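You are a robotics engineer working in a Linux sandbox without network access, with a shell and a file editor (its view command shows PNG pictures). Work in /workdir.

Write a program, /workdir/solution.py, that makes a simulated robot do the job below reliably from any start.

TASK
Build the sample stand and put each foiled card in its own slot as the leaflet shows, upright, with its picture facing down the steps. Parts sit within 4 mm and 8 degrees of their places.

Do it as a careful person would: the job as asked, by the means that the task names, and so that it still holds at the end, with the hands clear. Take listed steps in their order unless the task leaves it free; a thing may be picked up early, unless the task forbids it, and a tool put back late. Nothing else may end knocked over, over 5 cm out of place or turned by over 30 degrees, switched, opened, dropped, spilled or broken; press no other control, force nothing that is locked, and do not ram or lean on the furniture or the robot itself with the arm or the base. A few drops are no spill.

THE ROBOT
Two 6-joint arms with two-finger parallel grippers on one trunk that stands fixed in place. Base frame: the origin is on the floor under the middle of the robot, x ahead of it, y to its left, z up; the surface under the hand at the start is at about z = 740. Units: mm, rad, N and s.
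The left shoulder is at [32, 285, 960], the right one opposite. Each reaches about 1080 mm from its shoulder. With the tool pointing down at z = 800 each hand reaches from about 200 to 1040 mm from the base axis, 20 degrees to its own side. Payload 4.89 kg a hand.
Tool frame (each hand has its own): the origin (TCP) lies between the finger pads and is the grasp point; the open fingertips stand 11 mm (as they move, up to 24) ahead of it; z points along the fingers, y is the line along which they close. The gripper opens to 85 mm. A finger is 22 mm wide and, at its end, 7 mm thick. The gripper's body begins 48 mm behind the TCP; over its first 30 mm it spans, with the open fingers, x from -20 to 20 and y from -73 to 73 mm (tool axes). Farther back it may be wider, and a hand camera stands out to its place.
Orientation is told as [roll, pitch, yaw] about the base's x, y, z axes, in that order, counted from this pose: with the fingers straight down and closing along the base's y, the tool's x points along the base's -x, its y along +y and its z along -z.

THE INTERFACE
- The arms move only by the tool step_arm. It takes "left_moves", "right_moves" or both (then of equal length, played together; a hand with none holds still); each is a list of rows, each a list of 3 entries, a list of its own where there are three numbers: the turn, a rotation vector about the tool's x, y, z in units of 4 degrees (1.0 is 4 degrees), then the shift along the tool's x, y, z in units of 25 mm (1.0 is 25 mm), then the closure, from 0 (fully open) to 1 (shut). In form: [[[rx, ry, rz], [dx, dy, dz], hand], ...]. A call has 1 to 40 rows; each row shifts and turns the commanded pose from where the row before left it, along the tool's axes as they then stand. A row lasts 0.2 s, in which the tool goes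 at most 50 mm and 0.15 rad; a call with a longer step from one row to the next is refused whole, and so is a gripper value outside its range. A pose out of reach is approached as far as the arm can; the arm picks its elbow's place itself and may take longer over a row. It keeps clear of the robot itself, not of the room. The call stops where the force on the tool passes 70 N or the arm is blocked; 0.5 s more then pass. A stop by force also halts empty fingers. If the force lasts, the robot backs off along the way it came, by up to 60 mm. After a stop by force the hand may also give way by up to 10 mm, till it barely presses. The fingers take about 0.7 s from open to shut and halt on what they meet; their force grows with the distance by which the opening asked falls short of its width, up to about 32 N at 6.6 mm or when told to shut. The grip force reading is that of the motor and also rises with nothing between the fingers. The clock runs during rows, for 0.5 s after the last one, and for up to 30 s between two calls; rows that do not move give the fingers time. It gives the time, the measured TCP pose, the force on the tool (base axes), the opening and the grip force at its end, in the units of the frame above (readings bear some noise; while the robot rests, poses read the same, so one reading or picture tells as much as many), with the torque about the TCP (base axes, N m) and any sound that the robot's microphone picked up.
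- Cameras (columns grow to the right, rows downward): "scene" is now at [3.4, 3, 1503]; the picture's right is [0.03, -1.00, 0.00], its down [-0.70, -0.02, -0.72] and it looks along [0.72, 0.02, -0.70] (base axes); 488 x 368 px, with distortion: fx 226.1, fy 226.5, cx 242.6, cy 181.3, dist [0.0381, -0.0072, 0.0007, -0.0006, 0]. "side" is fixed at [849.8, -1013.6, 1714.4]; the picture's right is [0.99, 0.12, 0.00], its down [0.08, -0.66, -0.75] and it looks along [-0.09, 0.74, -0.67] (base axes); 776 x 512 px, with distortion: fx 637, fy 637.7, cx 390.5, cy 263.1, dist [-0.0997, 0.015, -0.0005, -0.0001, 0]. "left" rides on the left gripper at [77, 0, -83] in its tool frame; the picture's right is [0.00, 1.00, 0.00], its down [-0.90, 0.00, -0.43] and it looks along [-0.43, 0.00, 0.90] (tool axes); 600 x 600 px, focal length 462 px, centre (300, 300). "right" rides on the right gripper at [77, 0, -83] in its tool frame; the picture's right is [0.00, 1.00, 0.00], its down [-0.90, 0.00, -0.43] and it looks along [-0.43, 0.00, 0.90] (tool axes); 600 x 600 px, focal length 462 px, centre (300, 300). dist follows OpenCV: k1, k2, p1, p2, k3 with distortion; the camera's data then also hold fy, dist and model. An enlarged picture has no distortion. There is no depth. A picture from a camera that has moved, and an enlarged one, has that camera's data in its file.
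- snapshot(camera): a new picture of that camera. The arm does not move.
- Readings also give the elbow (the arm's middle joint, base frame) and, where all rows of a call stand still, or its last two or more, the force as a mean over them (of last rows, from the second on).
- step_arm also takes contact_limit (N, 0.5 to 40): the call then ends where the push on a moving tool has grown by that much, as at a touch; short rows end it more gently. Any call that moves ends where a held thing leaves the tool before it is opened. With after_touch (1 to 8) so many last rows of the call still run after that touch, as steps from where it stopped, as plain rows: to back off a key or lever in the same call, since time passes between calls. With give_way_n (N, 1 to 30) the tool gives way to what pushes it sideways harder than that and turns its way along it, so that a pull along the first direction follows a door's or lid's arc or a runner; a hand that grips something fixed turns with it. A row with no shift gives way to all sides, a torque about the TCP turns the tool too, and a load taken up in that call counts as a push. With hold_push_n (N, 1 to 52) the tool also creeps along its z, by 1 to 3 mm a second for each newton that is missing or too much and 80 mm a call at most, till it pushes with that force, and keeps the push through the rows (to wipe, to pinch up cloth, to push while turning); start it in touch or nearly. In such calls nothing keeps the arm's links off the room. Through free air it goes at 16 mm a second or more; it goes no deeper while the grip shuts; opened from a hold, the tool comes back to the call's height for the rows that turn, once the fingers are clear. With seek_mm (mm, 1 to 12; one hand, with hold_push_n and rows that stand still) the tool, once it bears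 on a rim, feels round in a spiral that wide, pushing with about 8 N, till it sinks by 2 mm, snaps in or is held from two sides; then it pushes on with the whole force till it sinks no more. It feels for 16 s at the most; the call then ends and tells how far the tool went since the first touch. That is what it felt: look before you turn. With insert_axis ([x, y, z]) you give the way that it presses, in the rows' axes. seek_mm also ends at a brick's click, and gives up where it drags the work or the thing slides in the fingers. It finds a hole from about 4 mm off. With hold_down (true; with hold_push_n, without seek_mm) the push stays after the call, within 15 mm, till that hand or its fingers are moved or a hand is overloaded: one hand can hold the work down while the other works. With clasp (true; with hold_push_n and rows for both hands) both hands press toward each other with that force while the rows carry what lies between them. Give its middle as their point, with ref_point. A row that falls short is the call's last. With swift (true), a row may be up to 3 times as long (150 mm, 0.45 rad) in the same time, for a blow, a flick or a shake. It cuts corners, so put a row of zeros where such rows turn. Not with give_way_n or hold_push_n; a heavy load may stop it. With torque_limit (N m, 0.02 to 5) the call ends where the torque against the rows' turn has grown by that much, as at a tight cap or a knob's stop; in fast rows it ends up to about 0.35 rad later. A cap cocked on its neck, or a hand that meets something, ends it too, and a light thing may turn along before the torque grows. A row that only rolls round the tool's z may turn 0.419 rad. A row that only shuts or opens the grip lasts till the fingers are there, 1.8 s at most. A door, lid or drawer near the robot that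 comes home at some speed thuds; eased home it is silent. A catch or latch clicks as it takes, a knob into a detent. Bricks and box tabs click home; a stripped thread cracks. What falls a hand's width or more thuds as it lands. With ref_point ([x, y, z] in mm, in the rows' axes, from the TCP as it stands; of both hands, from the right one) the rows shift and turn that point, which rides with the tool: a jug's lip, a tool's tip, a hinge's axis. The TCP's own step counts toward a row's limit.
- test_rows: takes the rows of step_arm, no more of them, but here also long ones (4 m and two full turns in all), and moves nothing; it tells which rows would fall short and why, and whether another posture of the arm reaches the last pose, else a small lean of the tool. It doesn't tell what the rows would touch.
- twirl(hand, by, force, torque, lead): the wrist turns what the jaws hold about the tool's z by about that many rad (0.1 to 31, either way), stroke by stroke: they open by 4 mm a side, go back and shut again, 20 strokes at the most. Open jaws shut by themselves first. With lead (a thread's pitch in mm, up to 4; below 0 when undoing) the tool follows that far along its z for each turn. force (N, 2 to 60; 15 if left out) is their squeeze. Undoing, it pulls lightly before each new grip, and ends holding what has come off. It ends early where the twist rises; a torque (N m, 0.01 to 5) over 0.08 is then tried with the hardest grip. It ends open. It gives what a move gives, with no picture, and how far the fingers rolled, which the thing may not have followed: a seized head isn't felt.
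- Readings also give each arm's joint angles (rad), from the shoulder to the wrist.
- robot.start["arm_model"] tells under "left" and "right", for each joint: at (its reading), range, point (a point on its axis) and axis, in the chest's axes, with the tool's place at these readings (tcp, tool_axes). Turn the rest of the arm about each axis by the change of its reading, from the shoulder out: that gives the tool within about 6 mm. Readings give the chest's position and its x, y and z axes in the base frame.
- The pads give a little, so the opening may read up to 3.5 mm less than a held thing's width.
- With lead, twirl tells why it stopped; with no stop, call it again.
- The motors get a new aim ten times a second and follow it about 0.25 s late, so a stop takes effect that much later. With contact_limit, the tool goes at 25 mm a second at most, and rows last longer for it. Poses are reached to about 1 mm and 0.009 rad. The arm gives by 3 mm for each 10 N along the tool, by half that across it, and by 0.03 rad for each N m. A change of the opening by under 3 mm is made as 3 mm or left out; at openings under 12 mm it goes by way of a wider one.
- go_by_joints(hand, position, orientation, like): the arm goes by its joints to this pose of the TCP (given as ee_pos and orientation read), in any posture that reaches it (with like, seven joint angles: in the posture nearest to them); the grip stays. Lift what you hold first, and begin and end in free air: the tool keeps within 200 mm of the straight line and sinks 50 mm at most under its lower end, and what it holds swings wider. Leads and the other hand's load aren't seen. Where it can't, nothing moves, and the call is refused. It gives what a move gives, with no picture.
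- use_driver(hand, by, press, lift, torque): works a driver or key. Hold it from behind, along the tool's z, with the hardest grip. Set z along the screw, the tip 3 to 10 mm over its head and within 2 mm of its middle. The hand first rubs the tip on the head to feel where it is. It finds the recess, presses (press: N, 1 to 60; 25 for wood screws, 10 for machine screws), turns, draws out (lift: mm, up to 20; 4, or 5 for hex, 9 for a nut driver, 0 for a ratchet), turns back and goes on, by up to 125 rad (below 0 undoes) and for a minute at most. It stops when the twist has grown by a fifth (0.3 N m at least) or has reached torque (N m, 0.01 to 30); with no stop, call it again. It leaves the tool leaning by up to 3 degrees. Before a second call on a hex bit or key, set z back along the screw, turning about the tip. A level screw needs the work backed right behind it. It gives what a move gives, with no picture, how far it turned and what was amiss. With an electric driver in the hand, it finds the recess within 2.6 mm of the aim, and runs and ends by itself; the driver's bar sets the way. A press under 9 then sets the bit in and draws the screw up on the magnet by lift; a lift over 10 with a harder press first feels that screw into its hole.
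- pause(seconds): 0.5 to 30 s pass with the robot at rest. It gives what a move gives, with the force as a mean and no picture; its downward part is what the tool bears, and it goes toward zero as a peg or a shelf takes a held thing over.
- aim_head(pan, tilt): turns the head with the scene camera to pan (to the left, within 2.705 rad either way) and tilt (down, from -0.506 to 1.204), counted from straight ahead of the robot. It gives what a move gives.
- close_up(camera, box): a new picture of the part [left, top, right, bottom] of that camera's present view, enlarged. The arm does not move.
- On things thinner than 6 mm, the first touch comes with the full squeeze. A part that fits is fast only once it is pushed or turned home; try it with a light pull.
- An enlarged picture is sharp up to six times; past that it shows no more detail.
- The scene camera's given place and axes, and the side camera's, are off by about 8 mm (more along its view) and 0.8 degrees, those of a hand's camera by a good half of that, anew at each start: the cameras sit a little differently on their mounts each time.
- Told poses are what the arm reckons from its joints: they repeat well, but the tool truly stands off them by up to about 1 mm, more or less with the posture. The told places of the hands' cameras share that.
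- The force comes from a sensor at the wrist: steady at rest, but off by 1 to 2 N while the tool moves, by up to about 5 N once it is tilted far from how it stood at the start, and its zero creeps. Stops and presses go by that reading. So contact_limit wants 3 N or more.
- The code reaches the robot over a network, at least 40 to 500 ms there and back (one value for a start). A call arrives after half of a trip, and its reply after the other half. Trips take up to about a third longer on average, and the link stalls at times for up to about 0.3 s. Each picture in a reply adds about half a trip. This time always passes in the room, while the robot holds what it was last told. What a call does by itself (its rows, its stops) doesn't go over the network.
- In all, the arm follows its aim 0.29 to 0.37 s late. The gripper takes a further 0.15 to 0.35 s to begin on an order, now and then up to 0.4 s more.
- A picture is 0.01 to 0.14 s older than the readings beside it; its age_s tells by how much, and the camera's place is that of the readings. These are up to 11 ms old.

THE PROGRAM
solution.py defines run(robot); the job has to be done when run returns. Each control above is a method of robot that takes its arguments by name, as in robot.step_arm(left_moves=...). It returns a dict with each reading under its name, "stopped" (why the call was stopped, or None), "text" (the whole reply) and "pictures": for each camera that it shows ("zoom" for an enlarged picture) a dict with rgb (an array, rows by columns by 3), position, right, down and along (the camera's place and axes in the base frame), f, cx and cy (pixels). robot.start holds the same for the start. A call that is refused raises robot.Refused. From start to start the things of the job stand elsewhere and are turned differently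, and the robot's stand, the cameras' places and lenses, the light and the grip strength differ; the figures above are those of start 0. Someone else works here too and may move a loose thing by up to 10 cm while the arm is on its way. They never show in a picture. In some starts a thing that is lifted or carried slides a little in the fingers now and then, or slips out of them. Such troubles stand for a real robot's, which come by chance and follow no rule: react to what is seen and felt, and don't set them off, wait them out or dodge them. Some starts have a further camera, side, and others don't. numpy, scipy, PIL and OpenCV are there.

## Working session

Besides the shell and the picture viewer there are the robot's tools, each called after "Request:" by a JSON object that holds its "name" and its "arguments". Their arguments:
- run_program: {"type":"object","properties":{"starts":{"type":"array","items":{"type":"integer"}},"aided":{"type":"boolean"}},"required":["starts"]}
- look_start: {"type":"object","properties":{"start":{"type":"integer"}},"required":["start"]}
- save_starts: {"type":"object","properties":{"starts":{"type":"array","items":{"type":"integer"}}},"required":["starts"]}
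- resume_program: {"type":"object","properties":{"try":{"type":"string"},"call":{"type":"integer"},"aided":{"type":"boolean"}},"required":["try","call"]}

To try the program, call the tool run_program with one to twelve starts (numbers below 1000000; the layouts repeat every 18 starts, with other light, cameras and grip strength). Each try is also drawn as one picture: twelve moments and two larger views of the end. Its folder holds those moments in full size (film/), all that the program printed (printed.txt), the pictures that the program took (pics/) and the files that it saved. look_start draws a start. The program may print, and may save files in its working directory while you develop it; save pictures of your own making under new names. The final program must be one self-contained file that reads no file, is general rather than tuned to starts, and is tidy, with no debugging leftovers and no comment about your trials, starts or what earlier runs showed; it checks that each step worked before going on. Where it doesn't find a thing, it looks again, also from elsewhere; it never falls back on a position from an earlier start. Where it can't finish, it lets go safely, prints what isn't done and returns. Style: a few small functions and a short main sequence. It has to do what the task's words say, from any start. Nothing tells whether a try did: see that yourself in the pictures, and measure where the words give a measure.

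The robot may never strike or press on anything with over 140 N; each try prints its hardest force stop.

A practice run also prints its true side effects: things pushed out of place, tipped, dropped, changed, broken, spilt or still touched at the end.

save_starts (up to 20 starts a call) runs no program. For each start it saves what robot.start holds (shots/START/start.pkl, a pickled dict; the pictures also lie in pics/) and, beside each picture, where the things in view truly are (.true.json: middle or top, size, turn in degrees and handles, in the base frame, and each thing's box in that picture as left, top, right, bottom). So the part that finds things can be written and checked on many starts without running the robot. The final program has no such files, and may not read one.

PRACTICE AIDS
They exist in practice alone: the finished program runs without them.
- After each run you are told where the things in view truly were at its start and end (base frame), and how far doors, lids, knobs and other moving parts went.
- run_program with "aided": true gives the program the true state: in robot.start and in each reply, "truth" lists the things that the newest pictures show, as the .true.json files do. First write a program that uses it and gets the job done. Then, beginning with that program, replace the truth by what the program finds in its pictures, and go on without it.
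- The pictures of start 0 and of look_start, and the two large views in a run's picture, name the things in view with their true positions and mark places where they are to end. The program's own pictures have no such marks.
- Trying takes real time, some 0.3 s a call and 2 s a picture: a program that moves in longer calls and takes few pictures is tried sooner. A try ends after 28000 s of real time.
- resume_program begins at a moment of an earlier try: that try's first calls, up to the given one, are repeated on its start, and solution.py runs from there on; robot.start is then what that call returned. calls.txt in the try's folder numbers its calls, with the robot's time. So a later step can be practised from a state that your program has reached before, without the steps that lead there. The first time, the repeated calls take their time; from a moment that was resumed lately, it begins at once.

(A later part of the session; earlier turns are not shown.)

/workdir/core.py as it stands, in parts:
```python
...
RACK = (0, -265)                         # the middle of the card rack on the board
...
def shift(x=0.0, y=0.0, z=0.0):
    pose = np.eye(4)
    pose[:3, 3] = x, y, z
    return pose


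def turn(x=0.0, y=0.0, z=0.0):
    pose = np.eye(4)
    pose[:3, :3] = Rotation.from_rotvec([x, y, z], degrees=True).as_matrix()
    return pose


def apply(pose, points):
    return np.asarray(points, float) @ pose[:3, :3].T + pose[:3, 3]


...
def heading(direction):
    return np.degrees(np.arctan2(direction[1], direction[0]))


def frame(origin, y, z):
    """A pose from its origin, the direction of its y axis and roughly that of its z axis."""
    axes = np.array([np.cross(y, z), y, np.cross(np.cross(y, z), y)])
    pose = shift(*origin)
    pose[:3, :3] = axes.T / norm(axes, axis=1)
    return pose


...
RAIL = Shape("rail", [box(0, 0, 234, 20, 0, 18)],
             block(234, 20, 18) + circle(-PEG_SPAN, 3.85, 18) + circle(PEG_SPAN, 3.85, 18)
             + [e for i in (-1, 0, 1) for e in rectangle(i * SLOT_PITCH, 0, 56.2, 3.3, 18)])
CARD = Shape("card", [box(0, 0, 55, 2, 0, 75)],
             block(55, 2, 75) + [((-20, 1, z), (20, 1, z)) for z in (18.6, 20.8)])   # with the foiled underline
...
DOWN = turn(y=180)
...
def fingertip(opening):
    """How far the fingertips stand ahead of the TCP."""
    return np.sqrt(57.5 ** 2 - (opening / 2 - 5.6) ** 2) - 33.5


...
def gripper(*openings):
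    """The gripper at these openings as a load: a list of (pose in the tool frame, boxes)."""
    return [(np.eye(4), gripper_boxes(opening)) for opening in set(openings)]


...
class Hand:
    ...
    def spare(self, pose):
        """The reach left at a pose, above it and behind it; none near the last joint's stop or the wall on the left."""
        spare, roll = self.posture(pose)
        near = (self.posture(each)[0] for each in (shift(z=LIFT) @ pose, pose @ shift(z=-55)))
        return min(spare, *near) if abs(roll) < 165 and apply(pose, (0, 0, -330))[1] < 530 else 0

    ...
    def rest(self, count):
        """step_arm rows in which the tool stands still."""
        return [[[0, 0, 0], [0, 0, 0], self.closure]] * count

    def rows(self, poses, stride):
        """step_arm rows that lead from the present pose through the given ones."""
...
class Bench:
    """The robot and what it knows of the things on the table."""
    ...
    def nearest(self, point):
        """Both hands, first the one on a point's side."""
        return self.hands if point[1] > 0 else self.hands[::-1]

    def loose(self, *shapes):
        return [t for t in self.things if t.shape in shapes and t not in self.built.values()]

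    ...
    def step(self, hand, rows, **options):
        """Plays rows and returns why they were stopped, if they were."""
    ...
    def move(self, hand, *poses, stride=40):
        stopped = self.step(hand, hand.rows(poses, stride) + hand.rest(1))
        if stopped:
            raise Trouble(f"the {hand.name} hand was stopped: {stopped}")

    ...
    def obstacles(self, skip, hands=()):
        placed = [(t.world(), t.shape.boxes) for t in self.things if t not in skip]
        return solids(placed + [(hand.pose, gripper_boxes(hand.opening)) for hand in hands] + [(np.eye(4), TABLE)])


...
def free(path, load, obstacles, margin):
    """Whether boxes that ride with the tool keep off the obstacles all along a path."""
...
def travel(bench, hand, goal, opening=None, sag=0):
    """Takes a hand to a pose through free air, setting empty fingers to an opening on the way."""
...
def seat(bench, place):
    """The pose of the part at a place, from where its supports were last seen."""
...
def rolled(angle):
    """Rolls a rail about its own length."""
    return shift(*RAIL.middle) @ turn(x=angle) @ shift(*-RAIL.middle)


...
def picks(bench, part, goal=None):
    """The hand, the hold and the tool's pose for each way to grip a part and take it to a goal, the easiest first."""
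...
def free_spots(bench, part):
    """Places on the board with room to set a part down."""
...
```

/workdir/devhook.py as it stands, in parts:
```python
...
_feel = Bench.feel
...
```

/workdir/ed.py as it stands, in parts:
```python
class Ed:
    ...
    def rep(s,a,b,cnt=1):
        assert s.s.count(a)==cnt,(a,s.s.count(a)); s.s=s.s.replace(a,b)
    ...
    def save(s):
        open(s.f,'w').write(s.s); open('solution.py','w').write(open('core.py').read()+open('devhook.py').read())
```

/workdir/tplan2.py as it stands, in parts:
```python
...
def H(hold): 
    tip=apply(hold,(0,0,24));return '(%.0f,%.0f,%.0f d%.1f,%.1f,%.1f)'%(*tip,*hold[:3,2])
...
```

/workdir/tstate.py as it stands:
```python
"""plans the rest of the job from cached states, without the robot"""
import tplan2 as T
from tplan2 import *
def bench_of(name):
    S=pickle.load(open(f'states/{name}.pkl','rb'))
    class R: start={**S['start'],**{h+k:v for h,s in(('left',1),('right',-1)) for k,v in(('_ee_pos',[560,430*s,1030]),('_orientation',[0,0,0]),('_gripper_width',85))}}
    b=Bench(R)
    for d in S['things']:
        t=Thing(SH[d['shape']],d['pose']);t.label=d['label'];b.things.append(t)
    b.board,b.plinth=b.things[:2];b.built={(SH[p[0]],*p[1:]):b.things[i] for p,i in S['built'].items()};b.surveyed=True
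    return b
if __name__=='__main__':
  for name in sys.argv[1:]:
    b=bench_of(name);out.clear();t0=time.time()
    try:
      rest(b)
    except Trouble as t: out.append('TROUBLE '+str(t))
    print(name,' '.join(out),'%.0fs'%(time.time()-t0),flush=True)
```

```bash
cd /workdir; cat tw6008.txt | grep STATE; ls states | grep 6008; python3 dropsum.py 056_start6009 | uniq -c | cut -c1-200;  python3 dropsum.py 056_start6010 | uniq -c | cut -c1-200; python3 dropsum.py 056_start6004 | uniq -c | cut -c1-200; python3 dropsum.py 056_start6006 | uniq -c | cut -c1-200; cat exp_drag2.py; cat resumehook.py
```

```text
STATE before 52 after 78
STATE before 124 after 151
STATE before 184 after 211
056_start6008_124.pkl
056_start6008_151.pkl
056_start6008_184.pkl
056_start6008_211.pkl
056_start6008_242.pkl
056_start6008_52.pkl
056_start6008_78.pkl
      1 == 056_start6009
      1    DROP black flower card of step 3 row 4 at [  38.66 -222.65  177.85] call 310
      1    seen black, flower [  28 -223   27] n [ 0. -0.  1.] up [ 1. -0. -0.]
      1    seen black, flower [  33 -223   27] n [ 0. -0.  1.] up [ 1. -0. -0.]
      1    slid
      1    seen blue, flower [  6 -83 120] n [-1.  -0.  -0.1] up [-0.1  0.   1. ]
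      1    seen black, flower [  42 -220   27] n [0. 0. 1.] up [ 1. -0. -0.]
      1    slid
      1    seen black, flower [  52 -222   27] n [-0.  0.  1.] up [ 1. -0.  0.]
      1    slid
      1    seen black, flower [  62 -222   27] n [-0. -0.  1.] up [ 1. -0.  0.]
      3    slid
      1    seen black, flower [ -94 -208   27] n [-0. -0.  1.] up [ 0.7 -0.7 -0. ]
      1    slid
      1    scoop
      2    handover
      1    !! the card is not seen in the fingers.
      1    seen black, flower [-51 229  14] n [ 0.  0. -1.] up [-0.  1.  0.]
      1    seen black, flower [-152  229   14] n [ 0.  0. -1.] up [-0.  1.  0.]
      1    slid
      1    scoop
      1    handover
      1    !! the black flower card of step 3 does not sit right.
      1    seen black, flower [ 53 -21 147] n [-1.  0. -0.] up [ 0. -0. -1.]
      1    handover
      1    The stand is built and all nine cards are in their slots.
      1 == 056_start6010
      1    DROP cream flower card of step 1 row 5 at [ -34.36 -280.77  123.9 ] call 144
      1    seen cream, flower [ -62 -308   27] n [-0.  0. -1.] up [-1. -0.  0.]
      1    seen cream, flower [ -51 -308   27] n [-0.  0. -1.] up [-1.  0.  0.]
      1    slid
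      1    seen cream, flower [ -41 -308   27] n [-0.  0. -1.] up [-1.  0.  0.]
      1    slid
      1    seen cream, flower [ -36 -308   27] n [-0.  0. -1.] up [-1.  0.  0.]
      2    slid
      1    seen cream, flower [-102 -278   27] n [ 0.  0. -1.] up [-1.  0. -0.]
      1    slid
      1    scoop
      2    handover
      1    The stand is built and all nine cards are in their slots.
      1 == 056_start6004
      1    DROP blue wreath card of step 3 row 10 at [ 52.24 -81.35 174.85] call 278
      1    seen blue, wreath [  21 -182   29] n [-0.   0.1 -1. ] up [-0.3 -0.9 -0.1]
      1    seen blue, wreath [  19 -179   29] n [-0.   0.1 -1. ] up [-0.3 -1.  -0.1]
      1    slid
      1    seen blue, wreath [  16 -182   29] n [-0.   0.1 -1. ] up [-0.3 -1.  -0.1]
      1    slid
      1    seen blue, flower [  6 -84 120] n [-1.  -0.  -0.1] up [-0.1  0.   1. ]
      1    seen blue, wreath [  17 -186   29] n [-0.   0.1 -1. ] up [-0.3 -0.9 -0.1]
      1    slid
      1    seen blue, wreath [  15 -193   26] n [-0.  0. -1.] up [-0.3 -1.  -0. ]
      1    slid
      1    seen blue, wreath [  17 -212   25] n [ 0.  0. -1.] up [-0.3 -1.  -0. ]
      1    slid
      1    seen blue, wreath [ -56 -240   52] n [1.  0.2 0. ] up [ 0.2 -1.   0. ]
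      1    slid
      1    The stand is built and all nine cards are in their slots.
      1 == 056_start6006
      1    !! the cheek is not where it was.
      1    !! the fingers met something beside the rail.
      1    DROP blue star card of step 1 row 4 at [   1.82 -129.62  144.49] call 233
      1     lacking [('blue', 'star')] built 6
      1    !! the fingers met something beside the card.
      1     lacking [('blue', 'star')] built 10
      1    !! the card is not seen in the fingers.
      1    seen blue, wreath [ -30 -217   27] n [ 0. -0. -1.] up [-0. -1.  0.]
      1    seen blue, star [ -28 -292   27] n [ 0.  0. -1.] up [0. 1. 0.]
      1     lacking [('black', 'flower'), ('cream', 'star')] built 10
      1    seen black, flower [ 53 -24 152] n [-1.  0. -0.] up [-0.1 -0.2  1. ]
      1    seen blue, wreath [ -48 -214   26] n [ 0.  0. -1.] up [-0.  1.  0.]
      1    seen blue, star [ -74 -291   52] n [ 1. -0.  0.] up [-0. -1.  0.]
      1     lacking [('cream', 'star')] built 10
      1    slid
      1    handover
      1    seen blue, wreath [ -57 -226   25] n [ 0.  0. -1.] up [-0. -1. -0.]
      1     lacking [('cream', 'star')] built 12
      1    slid
      1    seen blue, wreath [ -68 -225   26] n [ 0. -0. -1.] up [-0.3  1.  -0. ]
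      1     lacking [('cream', 'star')] built 12
      1    slid
      1    seen blue, wreath [ -73 -229   26] n [ 0.  0. -1.] up [-0.3  1.   0. ]
      1     lacking [('cream', 'star')] built 12
      1    slid
      1    seen blue, wreath [ -77 -237   25] n [ 0.  0. -1.] up [-0.3  1.  -0. ]
      1     lacking [('cream', 'star')] built 12
      1    slid
      1    seen blue, wreath [ -84 -243   26] n [ 0.  0. -1.] up [-0.2  1.   0. ]
      1     lacking [('cream', 'star')] built 12
      1    slid
      1    seen blue, wreath [ -88 -248   25] n [ 0.  0. -1.] up [-0.2  1.  -0. ]
      1     lacking [('cream', 'star')] built 12
      1    slid
      1    seen blue, wreath [ -93 -250   26] n [-0.  0. -1.] up [-0.2  1.   0. ]
      1     lacking [('cream', 'star')] built 12
      1    slid
      1    seen blue, wreath [ -94 -253   26] n [-0. -0. -1.] up [-0.2  1.  -0. ]
      1     lacking [('cream', 'star')] built 12
      1    slid
      1     lacking [('cream', 'star')] built 12
      1    slid
      1    Traceback (most recent call last):

_BUDGET = 600
def _true_card(bench):
    r = bench.robot.snapshot(camera='right')
    T = r['truth']; T = T['things'] if isinstance(T, dict) else T
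    c = [t for t in T if 'sample' in t['name'] and t['centre'][2] < 775]
    if not c: print(r['truth'])
    return np.array(c[0]['centre'], float), {'turn': c[0]['yaw']}
def _run(robot):
    bench = Bench(robot); hand = bench.right; B = bench.board.pose[:3, 3]
    bench.things = [t for t in bench.things if t not in bench.loose(CARD)]
    z = 764 + 2 + fingertip(SHUT)
    travel(bench, hand, shift(800, -250, z + 110) @ DOWN, SHUT)
    mid, raw = _true_card(bench); print(raw)
    for kind, push, stride in _TRIALS:
        d = -1 if mid[0] > 800 else 1; back = 12
        start = shift(mid[0] - d * back, mid[1], z) @ DOWN
        bench.step(hand, hand.rows([start @ shift(z=-40), start @ shift(z=-4)], 25) + hand.rest(1))
        _feel(bench, hand, start @ shift(z=10), 1)
        p0 = hand.pose; dy = np.clip(-247 - mid[1], -10, 10)
        at = lambda s, y=0, a=0: shift(d * s, dy * s / 54 + y) @ p0 @ turn(z=a)
        if kind == 'plain': path = [at(54)]
        if kind == 'saw': path = [at(s + e) for s in range(9, 55, 9) for e in (5, 0)] + [at(56)]
        if kind == 'twist': path = [at(s, 0, 14 * (-1) ** i) for i, s in enumerate(range(9, 55, 9))]
        if kind == 'zig': path = [at(s, 6 * (-1) ** i) for i, s in enumerate(range(9, 55, 9))]
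        if kind == 'turn': path = [at(6, 0, 15), at(12, 0, 30), at(54, 0, 30)]
        rows = hand.rest(4) + hand.rows(path, stride); st = None
        st = bench.step(hand, rows, hold_push_n=push, contact_limit=min(40, 10 + 1.5 * push)); p1 = hand.pose; F = robot.log[-1][2]['right_contact_force']
        bench.step(hand, hand.rows([hand.pose @ shift(z=-12)], 4) + [[[0, 0, 0], [0, 0, -1.6], hand.closure]] * 2 + hand.rest(1))
        new, raw = _true_card(bench)
        print('TRIAL', (kind, push, stride), 'card from', mid[:2], 'finger', p1[:3, 3] - p0[:3, 3], 'card', (new - mid)[:2], raw, F, (st or '')[:18])
        mid = new
_TRIALS = [t for t in [('plain', 16, 2), ('saw', 16, 2.6), ('saw', 16, 5), ('plain', 24, 2), ('zig', 16, 3), ('twist', 16, 3), ('turn', 16, 2), ('plain', 16, 2)] for _ in range(4)]
_init = Bench.__init__
def _pick_state(start):
    return min(_STATES, key=lambda s: norm(s['at'] - np.r_[start['left_ee_pos'], start['right_ee_pos']]) + 0.1 * abs(s['t'] - start['t']))
def _resume(self, robot):
    _STATE = _pick_state(robot.start); print('RESUMED', _STATE['N'], _STATE['t'], robot.start['t'])
    sc = dict(_STATE['scene']); sc['rgb'] = np.zeros(sc.pop('shape'), np.uint8)
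    robot.start = {**robot.start, **_STATE['start'], 'pictures': {'scene': sc}}
    _init(self, robot)
    shapes = {s.name: s for s in (BOARD, PLINTH, CHEEK, RAIL, CARD)}
    for d in _STATE['things']:
        t = Thing(shapes[d['shape']], d['pose'], getattr(self, d['holder']) if d['holder'] else None)
        t.pivot, t.label, t.origin, t.grasped = d['pivot'] if d['pivot'].ndim == 2 else np.eye(4), d['label'], d['origin'], d['grasped']
        self.things.append(t)
    self.board, self.plinth = self.things[:2]
    self.built = {(shapes[p[0]], *p[1:]): self.things[i] for p, i in _STATE['built'].items()}
    self.head, self.surveyed = _STATE['head'], True
    for h, m, c in zip(self.hands, _STATE['mounts'], _STATE['closures']): h.mount.pose, h.closure = m, c
    h = max(self.hands, key=lambda h: apart(h.pose, h.home)[0])
    self.focus = h.pose[:2, 3] if apart(h.pose, h.home)[0] > 30 else apply(self.board.pose, (0, -265, 0))[:2]
Bench.__init__ = _resume
class _Budget(Exception): pass
_step0 = Bench.step
def _step(self, *a, **k):
    if len(_cur[0].log) > _BUDGET: raise _Budget
    return _step0(self, *a, **k)
Bench.step = _step; _BUDGET = 200
```

```bash
cd /workdir && cat ed.py && python3 - <<'E'
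from ed import Ed
e=Ed()
e.rep('''def drags(bench, card):
''','''def on_rack(bench, point, margin=0):
    return (abs(apply(inv(bench.board.pose), point)[:2] - RACK) < np.add((125, 80), margin)).all()


def pushes(bench, card):
    """The hand, opening, way and push for each means to push a flat card by its edge to the rack's front."""
    others, board = bench.obstacles([card]), bench.board.pose
    x, y, _ = apply(inv(board) @ card.pose, CARD.middle)
    lanes = np.clip(y, -300, -230), -265, -300, -230
    for lane, yaw, hand in itertools.product(lanes, (0, 180), bench.nearest(card.pose[:, 3])):
        way = RACK_FRONT - x, lane - y
        ahead = board @ shift(x, y, 24) @ turn(z=heading(way))
        rear = apply(inv(ahead) @ card.pose, CARD.points)[:, 0].min()
        half = CARD.size[2 if abs(ahead[:3, 0] @ card.pose[:3, 2]) > 0.7 else 0] / 2   # once square to the fingers
        path = [ahead @ shift(along - 11, 0, fingertip(30)) @ turn(z=yaw) @ DOWN for along in (rear - 4, norm(way) - half)]
        load = gripper(30) + [(inv(path[0]) @ card.pose, CARD.boxes)]
        if (on_rack(bench, path[0][:3, 3], (6, 18)) and min(map(hand.spare, path)) > 10
                and free([shift(z=3) @ pose for pose in (path[0], *path)], load, others, 0)):
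            yield hand, 30, path, 3


def drags(bench, card):
''')
e.rep('''    on_rack = [spot for spot in spots if (abs(apply(inv(board), middle + spot)[:2] - RACK) < (128, 83)).all()]
    if on_rack:   # pressed there, it lies flat on the rack even if it hangs over the edge
        now, z, spots = shift(z=25 - z) @ now, 25, on_rack
        front, lanes, lying = -117, (-265, -295, -235), now @ frame((-37.5, 0, 0), (0, 0, 1), (1, 0, 0))
''','''    racked = [spot for spot in spots if on_rack(bench, middle + spot, 3)]
    if racked:   # pressed there, it lies flat on the rack even if it hangs over the edge
        now, z, spots = shift(z=25 - z) @ now, 25, racked
        front, lanes, lying = RACK_FRONT, (-265, -295, -235), now @ frame((-37.5, 0, 0), (0, 0, 1), (1, 0, 0))
''')
e.rep('''        sidestep = [[(10, 0), (10, way[1])]] if on_rack else []   # in line with the slots, its edge dips into one
        for corners in sidestep + [[], [(way[0], 0)], [(0, way[1])]]:
''','''        for corners in [], [(way[0], 0)], [(0, way[1])]:
''')
e.rep('''SCOOP_PITCH = 25   # how steeply''','''RACK_FRONT = -117  # how far forward on the board a card's middle can lie on the rack
SCOOP_PITCH = 25   # how steeply''')
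e.rep('''                           drags(bench, card) if tilt''','''                           pushes(bench, card) if tilt < 12 and on_rack(bench, middle, 10) else (),
                           drags(bench, card) if tilt''')
e.save()
E
cat > exp_push.py <<'E'

_BUDGET = 600
def _true_card(bench):
    r = bench.robot.snapshot(camera='right')
    T = r['truth']; T = T['things'] if isinstance(T, dict) else T
    c = [t for t in T if 'sample' in t['name'] and t['centre'][2] < 775]
    if not c: print(r['truth'])
    return np.array(c[0]['centre'], float), c[0]['yaw']
def _run(robot):
    bench = Bench(robot); hand = bench.right; B = bench.board.pose
    card = min(bench.loose(CARD), key=lambda t: apply(t.pose, CARD.middle)[2])
    print([(t.label, apply(inv(B) @ t.pose, CARD.middle), t.pose[:3, 2]) for t in bench.loose(CARD)])
    bench.things = [t for t in bench.things if t not in bench.loose(CARD)]
    travel(bench, hand, shift(800, -250, 900) @ DOWN, 30)
    mid, yaw0 = _true_card(bench); first = shift(*-apply(card.pose, CARD.middle)) @ card.pose; yaw = yaw0
    for goal, push, stride in _TRIALS:
        pose = shift(*mid) @ turn(z=yaw - yaw0) @ first
        x, y, _ = apply(inv(B), mid); way = goal[0] - x, goal[1] - y
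        ahead = B @ shift(x, y, 24) @ turn(z=heading(way))
        rear = apply(inv(ahead) @ pose, CARD.points)[:, 0].min()
        half = CARD.size[2 if abs(ahead[:3, 0] @ pose[:3, 2]) > 0.7 else 0] / 2
        path = [ahead @ shift(along - 11, 0, fingertip(30)) @ turn(z=180 * (ahead[0, 0] < 0)) @ DOWN for along in (rear - 4, norm(way) - half)]
        bench.move(hand, path[0] @ shift(z=-40), path[0] @ shift(z=-5), stride=25)
        left = _feel(bench, hand, path[0] @ shift(z=10), 1); dz = hand.pose[2, 3] - path[0][2, 3]
        path = [shift(*hand.pose[:3, 3] - path[0][:3, 3]) @ p for p in path]
        n = len(robot.log)
        st = bench.step(hand, hand.rest(4) + hand.rows(path, stride), hold_push_n=push, contact_limit=10 + 1.5 * push); p1 = hand.pose; F = robot.log[-1][2]['right_contact_force']
        bench.step(hand, hand.rows([hand.pose @ shift(z=-12)], 4) + [[[0, 0, 0], [0, 0, -1.6], hand.closure]] * 2 + hand.rest(1))
        new, yaw = _true_card(bench)
        print('TRIAL', (goal, push, stride), 'card from', np.array([x, y]), 'to', apply(inv(B), new), 'yaw', yaw, 'dz %.1f' % dz, 'finger short by', p1[:3, 3] - path[-1][:3, 3], F, (st or '')[:18])
        mid = new
_TRIALS = [((-60, -222), 3, 2), ((60, -222), 3, 2), ((-60, -222), 3, 2), ((60, -222), 3, 4), ((-60, -222), 3, 4), ((30, -280), 3, 2), ((-60, -280), 3, 2), ((30, -230), 3, 2), ((-60, -230), 3, 4), ((0, -290), 3, 4), ((-60, -240), 3, 4), ((50, -240), 3, 4), ((-117, -265), 3, 2)]
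E
python3 mkstate.py 051_start5011:369 exp_push.py; grep STATE tw6008.txt
```

```text
class Ed:
    def __init__(s,f='core.py'): s.f=f; s.s=open(f).read()
    def rep(s,a,b,cnt=1):
        assert s.s.count(a)==cnt,(a,s.s.count(a)); s.s=s.s.replace(a,b)
    def between(s,a,b,new):
        i=s.s.index(a); j=s.s.index(b,i) if b else len(s.s); s.s=s.s[:i]+new+s.s[j:]
    def save(s):
        open(s.f,'w').write(s.s); open('solution.py','w').write(open('core.py').read()+open('devhook.py').read())
369 t 720.0 built 13 held []
STATE before 52 after 78
STATE before 124 after 151
STATE before 184 after 211
STATE before 242 after 268
STATE before 276 after 302
```

Request:
{"name": "resume_program", "arguments": {"try": "051_start5011", "call": 367, "aided": true}}

```text
start 5011: the program ran to its end; ended at 952 s after 75 calls; force stops 0; side effects: none; picture: runs/057_start5011/film.png
truly, at the start (base frame, mm): stepped cheek middle [720.0, 305.0, 798.0], turned -90.0 degrees; stepped cheek middle [886.0, 305.0, 798.0], turned -90.0 degrees; card rail middle [803.0, 240.0, 761.0], turned 0.0 degrees; flower sample middle [753.0, -333.0, 789.0], turned -90.0 degrees; star sample middle [853.0, -247.0, 789.0], turned -90.0 degrees; wreath sample middle [703.0, -247.0, 789.0], turned -90.0 degrees; card rail middle [728.0, 185.0, 761.0], turned -11.0 degrees; star sample middle [803.0, -333.0, 789.0], turned -90.0 degrees; wreath sample middle [903.0, -247.0, 789.0], turned -90.0 degrees; flower sample middle [703.0, -333.0, 789.0], turned -90.0 degrees; card rail middle [803.0, 130.0, 761.0], turned 0.0 degrees; wreath sample middle [803.0, -247.0, 789.0], turned -90.0 degrees; flower sample middle [753.0, -247.0, 789.0], turned -90.0 degrees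; star sample middle [853.0, -333.0, 789.0], turned -90.0 degrees; stand plinth middle [813.0, -45.0, 761.0], turned -90.0 degrees; work board middle [803.0, -25.0, 752.0], turned -90.0 degrees
truly, at the end (base frame, mm): stepped cheek middle [813.0, -150.0, 806.0], turned -90.0 degrees; stepped cheek middle [813.0, 60.0, 806.0], turned -90.0 degrees; card rail middle [857.0, -45.0, 851.0], turned -90.0 degrees; flower sample middle [770.0, 18.0, 833.0], turned -90.0 degrees; star sample middle [770.0, -46.0, 833.0], turned -90.0 degrees; wreath sample middle [769.0, -109.0, 833.0], turned -90.0 degrees; card rail middle [769.0, -46.0, 799.0], turned 90.0 degrees; star sample middle [810.0, 19.0, 859.0], turned -90.0 degrees; wreath sample middle [813.0, -46.0, 859.0], turned -90.0 degrees; flower sample middle [814.0, -109.0, 859.0], turned -90.0 degrees; card rail middle [813.0, -45.0, 825.0], turned 90.0 degrees; wreath sample middle [860.0, 18.0, 885.0], turned -90.0 degrees; flower sample middle [857.0, -45.0, 885.0], turned -90.0 degrees; star sample middle [685.0, -290.0, 765.0], turned -84.0 degrees; work board middle [803.0, -25.0, 752.0], turned -90.0 degrees; stand plinth middle [813.0, -45.0, 761.0], turned -90.0 degrees
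 yaw -71.0 dz 0.7 finger short by [ 0.22 -0.51 -0.14] [-0.7, -0.4, 0.5] 
   #65 STOP stopped in row 9 (right hand): touch
TRIAL ((50, -240), 3, 4) card from [ -58.53 -251.74] to [  49.47 -246.73   25.64] yaw -84.0 dz 0.7 finger short by [-1.34  0.27  0.09] [-2.4, -0.1, 2.3] 
   #70 STOP stopped in row 9 (right hand): touch
TRIAL ((-117, -265), 3, 2) card from [  49.47 -246.73] to [-117.53 -264.75   25.51] yaw -84.0 dz 0.7 finger short by [-0.23 -0.21 -0.03] [1.1, 0.7, 2.9] 



                                                                                                                                                                                                                                                                                                                                                                                                                                                                                                                                                                                                                                                                                                                                                                                                                                                                                                                                                                                                                                                                                                                                                                                                                                                                                                                                                                                                                                                                                                                                                                                                                                                                                                                                                                                                                                                                                                                                                                                              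                                                                                  
cpu 1.3 calls 76
```

```bash
cd /workdir; grep -v "^ *$" runs/057_start5011/printed.txt | grep -v "STOP stopped in row [0-9]* (right hand): touch" | cut -c1-220
```

```text
RESUMED 369 720.0 720.0
[(('cream', 'star'), array([   9.88, -213.92,   26.65]), array([-1.  , -0.04,  0.02]))]
TRIAL ((-60, -222), 3, 2) card from [   9.47 -213.74] to [ -59.53 -223.74   25.56] yaw -83.0 dz 0.6 finger short by [-0.03 -0.13  0.04] [1.5, 0.4, 2.6] 
TRIAL ((60, -222), 3, 2) card from [ -59.53 -223.74] to [  62.47 -222.73   25.65] yaw -89.0 dz 0.7 finger short by [ 0.42  0.97 -0.01] [-3.9, 0.0, 4.0] 
TRIAL ((-60, -222), 3, 2) card from [  62.47 -222.73] to [ -61.53 -221.74   25.56] yaw -90.0 dz 1.0 finger short by [-0.27 -0.57 -0.29] [1.7, 0.3, 3.3] 
TRIAL ((60, -222), 3, 4) card from [ -61.53 -221.74] to [ -57.53 -221.74   25.56] yaw -90.0 dz 0.6 finger short by [-121.33    0.18    0.09] [-0.4, -0.2, 1.4] stopped in row 9 (
TRIAL ((-60, -222), 3, 4) card from [ -57.53 -221.74] to [ -61.53 -222.74   25.56] yaw -87.0 dz 0.7 finger short by [ 0.17 -0.16 -0.01] [1.2, 0.5, 2.8] 
TRIAL ((30, -280), 3, 2) card from [ -61.53 -222.74] to [  29.47 -270.73   25.62] yaw -76.0 dz 0.6 finger short by [ 0.96 -0.34  0.26] [-2.6, 1.1, 3.6] 
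TRIAL ((-60, -280), 3, 2) card from [  29.47 -270.73] to [ -60.53 -277.74   25.55] yaw -84.0 dz 0.8 finger short by [ 0.14 -0.06  0.03] [1.5, 0.6, 3.1] 
TRIAL ((30, -230), 3, 2) card from [ -60.53 -277.74] to [  27.47 -239.73   25.62] yaw -108.0 dz 0.8 finger short by [-0.28 -0.19 -0.01] [-3.2, -1.8, 3.9] 
TRIAL ((-60, -230), 3, 4) card from [  27.47 -239.73] to [ -61.53 -233.74   25.56] yaw -96.0 dz 0.5 finger short by [-0.3   0.2  -0.07] [1.7, 0.6, 3.4] 
TRIAL ((0, -290), 3, 4) card from [ -61.53 -233.74] to [   1.47 -280.74   25.59] yaw -82.0 dz 0.4 finger short by [ 0.48 -1.06  0.04] [-0.3, 0.6, 0.7] 
TRIAL ((-60, -240), 3, 4) card from [   1.47 -280.74] to [ -58.53 -251.74   25.56] yaw -71.0 dz 0.7 finger short by [ 0.22 -0.51 -0.14] [-0.7, -0.4, 0.5] 
TRIAL ((50, -240), 3, 4) card from [ -58.53 -251.74] to [  49.47 -246.73   25.64] yaw -84.0 dz 0.7 finger short by [-1.34  0.27  0.09] [-2.4, -0.1, 2.3] 
TRIAL ((-117, -265), 3, 2) card from [  49.47 -246.73] to [-117.53 -264.75   25.51] yaw -84.0 dz 0.7 finger short by [-0.23 -0.21 -0.03] [1.1, 0.7, 2.9] 
cpu 1.3 calls 76
```

```bash
cd /workdir && cat > trail.py <<'E'
from tstate import *
b=bench_of('056_start6008_211')
rails=b.loose(RAIL);far=max(rails,key=lambda r:r.pose[0,3]);near=[r for r in rails if r is not far][0]
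near.pose=seat(b,(RAIL,1));b.built[(RAIL,1)]=near
print(far.pose[:3,3],b.left.shoulder,b.right.shoulder)
def show(w):
    c,h,hold,tool=w;print('  cost %.0f'%c,h.name,H(hold),'roll %.0f'%np.degrees(np.arcsin(tool[2,1])),'z',tool[:3,2],'spare %.1f'%h.spare(tool))
print('any');
for w in itertools.islice(picks(b,far),25): show(w)
for s in itertools.islice(free_spots(b,far),12):
    print('spot',s[:3,3],'%.0f'%heading(s[:2,0]))
    for w in itertools.islice(picks(b,far,s),2): show(w)
E
python3 trail.py
```

```text
[1007.43  -91.79  751.26] [ 60.  420.2 960.2] [  60.  -419.8  960.2]
any
  cost 64 right (0,0,4 d0.1,0.0,-1.0) roll 29 z [ 0.5   0.   -0.86] spare 33.9
  cost 64 right (-0,0,4 d-0.1,0.0,-1.0) roll 29 z [ 0.5   0.   -0.86] spare 33.9
  cost 66 right (-0,0,4 d-0.1,0.0,-1.0) roll -29 z [ 0.5   0.   -0.86] spare 33.9
  cost 66 right (0,-0,4 d0.1,-0.0,-1.0) roll -29 z [ 0.5   0.   -0.86] spare 33.9
  cost 67 right (30,0,3 d0.0,0.0,-1.0) roll -29 z [ 0.47  0.13 -0.87] spare 35.0
  cost 67 right (30,0,3 d-0.0,0.0,-1.0) roll 29 z [ 0.47  0.13 -0.87] spare 35.0
  cost 67 right (-30,0,3 d0.0,0.0,-1.0) roll 29 z [ 0.47  0.13 -0.87] spare 35.0
  cost 67 right (-30,0,3 d-0.0,0.0,-1.0) roll -29 z [ 0.47  0.13 -0.87] spare 35.0
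  cost 69 right (30,0,4 d0.1,0.0,-1.0) roll -29 z [ 0.43  0.26 -0.86] spare 37.9
  cost 69 right (-30,0,4 d-0.1,0.0,-1.0) roll -29 z [ 0.43  0.26 -0.86] spare 37.9
  cost 71 right (0,0,5 d0.3,0.0,-1.0) roll 29 z [ 0.53 -0.12 -0.84] spare 27.1
  cost 71 right (-0,0,5 d-0.3,0.0,-1.0) roll 29 z [ 0.53 -0.12 -0.84] spare 27.1
  cost 71 right (30,-0,4 d0.1,-0.0,-1.0) roll 29 z [ 0.43  0.26 -0.86] spare 37.9
  cost 71 right (-30,0,4 d-0.1,0.0,-1.0) roll 29 z [ 0.43  0.26 -0.86] spare 37.9
  cost 72 right (30,0,4 d-0.1,0.0,-1.0) roll 29 z [ 0.5   0.   -0.86] spare 30.3
  cost 72 right (-30,0,4 d0.1,0.0,-1.0) roll 29 z [ 0.5   0.   -0.86] spare 30.3
  cost 74 right (30,0,4 d-0.1,0.0,-1.0) roll -29 z [ 0.5   0.   -0.86] spare 30.3
  cost 74 right (-30,-0,4 d0.1,-0.0,-1.0) roll -29 z [ 0.5   0.   -0.86] spare 30.3
  cost 76 right (-0,0,5 d-0.3,0.0,-1.0) roll -29 z [ 0.53 -0.12 -0.84] spare 27.1
  cost 76 right (0,-0,5 d0.3,-0.0,-1.0) roll -29 z [ 0.53 -0.12 -0.84] spare 27.1
  cost 81 right (30,0,5 d-0.3,0.0,-1.0) roll 29 z [ 0.53 -0.12 -0.84] spare 22.6
  cost 81 right (-30,0,5 d0.3,0.0,-1.0) roll 29 z [ 0.53 -0.12 -0.84] spare 22.6
  cost 85 right (-30,0,7 d-0.4,0.0,-0.9) roll 29 z [ 0.54 -0.25 -0.8 ] spare 21.6
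  cost 85 right (30,0,7 d0.4,0.0,-0.9) roll 29 z [ 0.54 -0.25 -0.8 ] spare 21.6
  cost 86 right (30,0,5 d-0.3,0.0,-1.0) roll -29 z [ 0.53 -0.12 -0.84] spare 22.6
spot [833.05 194.43 751.27] -0
  cost 104 right (-30,0,5 d0.3,0.0,-1.0) roll 29 z [ 0.53 -0.12 -0.84] spare 22.6
  cost 109 right (-30,-0,5 d0.3,-0.0,-1.0) roll -29 z [ 0.53 -0.12 -0.84] spare 22.6
spot [883.05 194.39 751.28] -0
spot [773.05 194.48 751.26] 60
  cost 71 right (0,0,5 d0.3,0.0,-1.0) roll 29 z [ 0.53 -0.12 -0.84] spare 27.1
  cost 72 right (-30,0,4 d0.1,0.0,-1.0) roll 29 z [ 0.5   0.   -0.86] spare 30.3
spot [933.05 194.35 751.28] 120
spot [833.09 244.43 751.22] -0
spot [883.09 244.39 751.23] -0
spot [833.01 144.43 751.31] -0
  cost 81 right (0,0,5 d0.3,0.0,-1.0) roll 29 z [ 0.53 -0.12 -0.84] spare 27.1
  cost 81 right (-30,0,5 d0.3,0.0,-1.0) roll 29 z [ 0.53 -0.12 -0.84] spare 22.6
spot [883.01 144.39 751.32] -0
spot [773.01 144.48 751.3 ] 60
  cost 64 right (0,0,4 d0.1,0.0,-1.0) roll 29 z [ 0.5   0.   -0.86] spare 33.9
  cost 66 right (0,-0,4 d0.1,-0.0,-1.0) roll -29 z [ 0.5   0.   -0.86] spare 33.9
spot [833.13 304.43 751.17] -0
spot [883.13 304.39 751.18] -0
spot [833.07 219.43 751.24] -0
```

```bash
cd /workdir && python3 - <<'E'
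from ed import Ed
e=Ed()
e.rep('''    return [(2 * abs(roll), shift(z=abs(roll) / 3.3) @ part.pose @ turn(z=yaw) @ rolled(roll))
            for yaw in (0, 180) for roll in range(-40, 41, 10)]
''','''    return [(cost, shift(z=roll / 3.3) @ part.pose @ turn(z=yaw) @ rolled(side * roll))
            for roll, cost in ((0, 0), (10, 20), (20, 40), (25, 120)) for side in (-1, 1) for yaw in (0, 180)]
''')
e.save()
E
python3 trail.py | cut -c1-120 | grep -v "^  cost" -A1 | head -40; python3 trail.py | sed -n 3,27p; sed -n 229,236p runs/056_start6008/calls.txt
```

```text
[1007.43  -91.79  751.26] [ 60.  420.2 960.2] [  60.  -419.8  960.2]
any
  cost 133 right (0,0,3 d0.0,0.0,-1.0) roll 24 z [ 0.4   0.11 -0.91] spare 20.5
--
spot [833.05 194.43 751.27] -0
  cost 174 right (-30,-0,5 d0.3,-0.0,-1.0) roll -24 z [ 0.45 -0.14 -0.88] spare 6.4
--
spot [883.05 194.39 751.28] -0
spot [773.05 194.48 751.26] 60
  cost 148 right (0,0,4 d0.1,0.0,-1.0) roll 24 z [ 0.43 -0.02 -0.9 ] spare 17.0
--
spot [933.05 194.35 751.28] 120
spot [833.09 244.43 751.22] -0
spot [883.09 244.39 751.23] -0
spot [833.01 144.43 751.31] -0
  cost 152 right (-30,0,4 d0.1,0.0,-1.0) roll 24 z [ 0.43 -0.02 -0.9 ] spare 13.5
--
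spot [883.01 144.39 751.32] -0
spot [773.01 144.48 751.3 ] 60
  cost 140 right (0,0,4 d0.1,0.0,-1.0) roll 24 z [ 0.43 -0.02 -0.9 ] spare 17.0
--
spot [833.13 304.43 751.17] -0
spot [883.13 304.39 751.18] -0
spot [833.07 219.43 751.24] -0
  cost 133 right (0,0,3 d0.0,0.0,-1.0) roll 24 z [ 0.4   0.11 -0.91] spare 20.5
  cost 133 right (-0,0,3 d-0.0,0.0,-1.0) roll 24 z [ 0.4   0.11 -0.91] spare 20.5
  cost 133 right (0,0,3 d0.0,0.0,-1.0) roll -24 z [ 0.4   0.11 -0.91] spare 20.5
  cost 133 right (-0,0,3 d-0.0,0.0,-1.0) roll -24 z [ 0.4   0.11 -0.91] spare 20.5
  cost 140 right (0,0,4 d0.1,0.0,-1.0) roll 24 z [ 0.43 -0.02 -0.9 ] spare 17.0
  cost 140 right (-0,0,4 d-0.1,0.0,-1.0) roll 24 z [ 0.43 -0.02 -0.9 ] spare 17.0
  cost 141 right (30,0,4 d0.1,0.0,-1.0) roll -24 z [ 0.36  0.24 -0.9 ] spare 20.9
  cost 141 right (-30,0,4 d-0.1,0.0,-1.0) roll -24 z [ 0.36  0.24 -0.9 ] spare 20.9
  cost 142 right (30,0,3 d-0.0,0.0,-1.0) roll 24 z [ 0.4   0.11 -0.91] spare 18.0
  cost 142 right (-30,0,3 d0.0,0.0,-1.0) roll 24 z [ 0.4   0.11 -0.91] spare 18.0
  cost 142 right (30,0,3 d0.0,0.0,-1.0) roll -24 z [ 0.4   0.11 -0.91] spare 18.0
  cost 142 right (-30,0,3 d-0.0,0.0,-1.0) roll -24 z [ 0.4   0.11 -0.91] spare 18.0
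  cost 143 right (-0,0,4 d-0.1,0.0,-1.0) roll -24 z [ 0.43 -0.02 -0.9 ] spare 17.0
  cost 143 right (0,-0,4 d0.1,-0.0,-1.0) roll -24 z [ 0.43 -0.02 -0.9 ] spare 17.0
  cost 143 right (-30,0,4 d-0.1,0.0,-1.0) roll 24 z [ 0.36  0.24 -0.9 ] spare 20.9
  cost 143 right (30,-0,4 d0.1,-0.0,-1.0) roll 24 z [ 0.36  0.24 -0.9 ] spare 20.9
  cost 152 right (30,0,4 d-0.1,0.0,-1.0) roll 24 z [ 0.43 -0.02 -0.9 ] spare 13.5
  cost 152 right (-30,0,4 d0.1,0.0,-1.0) roll 24 z [ 0.43 -0.02 -0.9 ] spare 13.5
  cost 153 right (0,0,5 d0.3,0.0,-1.0) roll 24 z [ 0.45 -0.14 -0.88] spare 10.9
  cost 153 right (-0,0,5 d-0.3,0.0,-1.0) roll 24 z [ 0.45 -0.14 -0.88] spare 10.9
  cost 154 right (30,0,4 d-0.1,0.0,-1.0) roll -24 z [ 0.43 -0.02 -0.9 ] spare 13.5
  cost 154 right (-30,-0,4 d0.1,-0.0,-1.0) roll -24 z [ 0.43 -0.02 -0.9 ] spare 13.5
  cost 157 right (60,0,4 d-0.1,0.0,-1.0) roll -24 z [ 0.36  0.24 -0.9 ] spare 22.4
  cost 157 right (-60,0,4 d0.1,0.0,-1.0) roll -24 z [ 0.36  0.24 -0.9 ] spare 22.4
  cost 158 right (-0,0,5 d-0.3,0.0,-1.0) roll -24 z [ 0.45 -0.14 -0.88] spare 10.9
229 546.6 s step_arm
230 548.2 s step_arm
231 550.4 s step_arm
232 550.5 s snapshot
233 550.7 s close_up
234 558.0 s step_arm
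235 564.9 s step_arm
236 565.0 s snapshot
```

```bash
cd /workdir && python3 - <<'E'
from ed import Ed
e=Ed()
e.rep('''    return [(cost, shift(z=roll / 3.3) @ part.pose @ turn(z=yaw) @ rolled(side * roll))
            for roll, cost in ((0, 0), (10, 20), (20, 40), (25, 120)) for side in (-1, 1) for yaw in (0, 180)]
''','''    return [(2 * abs(roll) + 15 * max(0, abs(roll) - 20), shift(z=abs(roll) / 3.6) @ pose @ rolled(roll))
            for pose in (part.pose, part.pose @ turn(z=180)) for roll in (0, -10, 10, -20, 20, -22.5, 22.5, -25, 25)]
''')
e.save()
E
time python3 trail.py | cut -c1-120 | awk 'NR<8 || NR>27'
```

```text
[1007.43  -91.79  751.26] [ 60.  420.2 960.2] [  60.  -419.8  960.2]
any
  cost 110 right (0,0,3 d0.0,0.0,-1.0) roll -22 z [ 0.36  0.1  -0.93] spare 11.4
  cost 110 right (-0,0,3 d-0.0,0.0,-1.0) roll -22 z [ 0.36  0.1  -0.93] spare 11.4
  cost 110 right (0,0,3 d0.0,0.0,-1.0) roll 22 z [ 0.36  0.1  -0.93] spare 11.4
  cost 110 right (-0,0,3 d-0.0,0.0,-1.0) roll 22 z [ 0.36  0.1  -0.93] spare 11.4
  cost 118 right (30,0,4 d0.1,0.0,-1.0) roll -22 z [ 0.32  0.22 -0.92] spare 11.7
spot [833.05 194.43 751.27] -0
  cost 148 right (-60,0,4 d0.1,0.0,-1.0) roll -22 z [ 0.32  0.22 -0.92] spare 13.1
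  cost 151 right (-60,-0,4 d0.1,-0.0,-1.0) roll 22 z [ 0.32  0.22 -0.92] spare 13.1
spot [883.05 194.39 751.28] -0
spot [773.05 194.48 751.26] 60
  cost 119 right (0,0,4 d0.1,0.0,-1.0) roll 22 z [ 0.39 -0.03 -0.92] spare 8.0
  cost 120 right (30,0,5 d0.3,0.0,-1.0) roll -22 z [ 0.28  0.35 -0.9 ] spare 12.0
spot [933.05 194.35 751.28] 120
spot [833.09 244.43 751.22] -0
spot [883.09 244.39 751.23] -0
spot [833.01 144.43 751.31] -0
  cost 133 right (-60,0,4 d0.1,0.0,-1.0) roll -22 z [ 0.32  0.22 -0.92] spare 13.1
  cost 136 right (-60,-0,4 d0.1,-0.0,-1.0) roll 22 z [ 0.32  0.22 -0.92] spare 13.1
spot [883.01 144.39 751.32] -0
spot [773.01 144.48 751.3 ] 60
  cost 116 right (-0,0,3 d-0.0,0.0,-1.0) roll -22 z [ 0.36  0.1  -0.93] spare 11.4
  cost 116 right (-0,0,3 d-0.0,0.0,-1.0) roll 22 z [ 0.36  0.1  -0.93] spare 11.4
spot [833.13 304.43 751.17] -0
spot [883.13 304.39 751.18] -0
spot [833.07 219.43 751.24] -0
real	0m14.194s
user	0m14.238s
sys	0m0.133s
```

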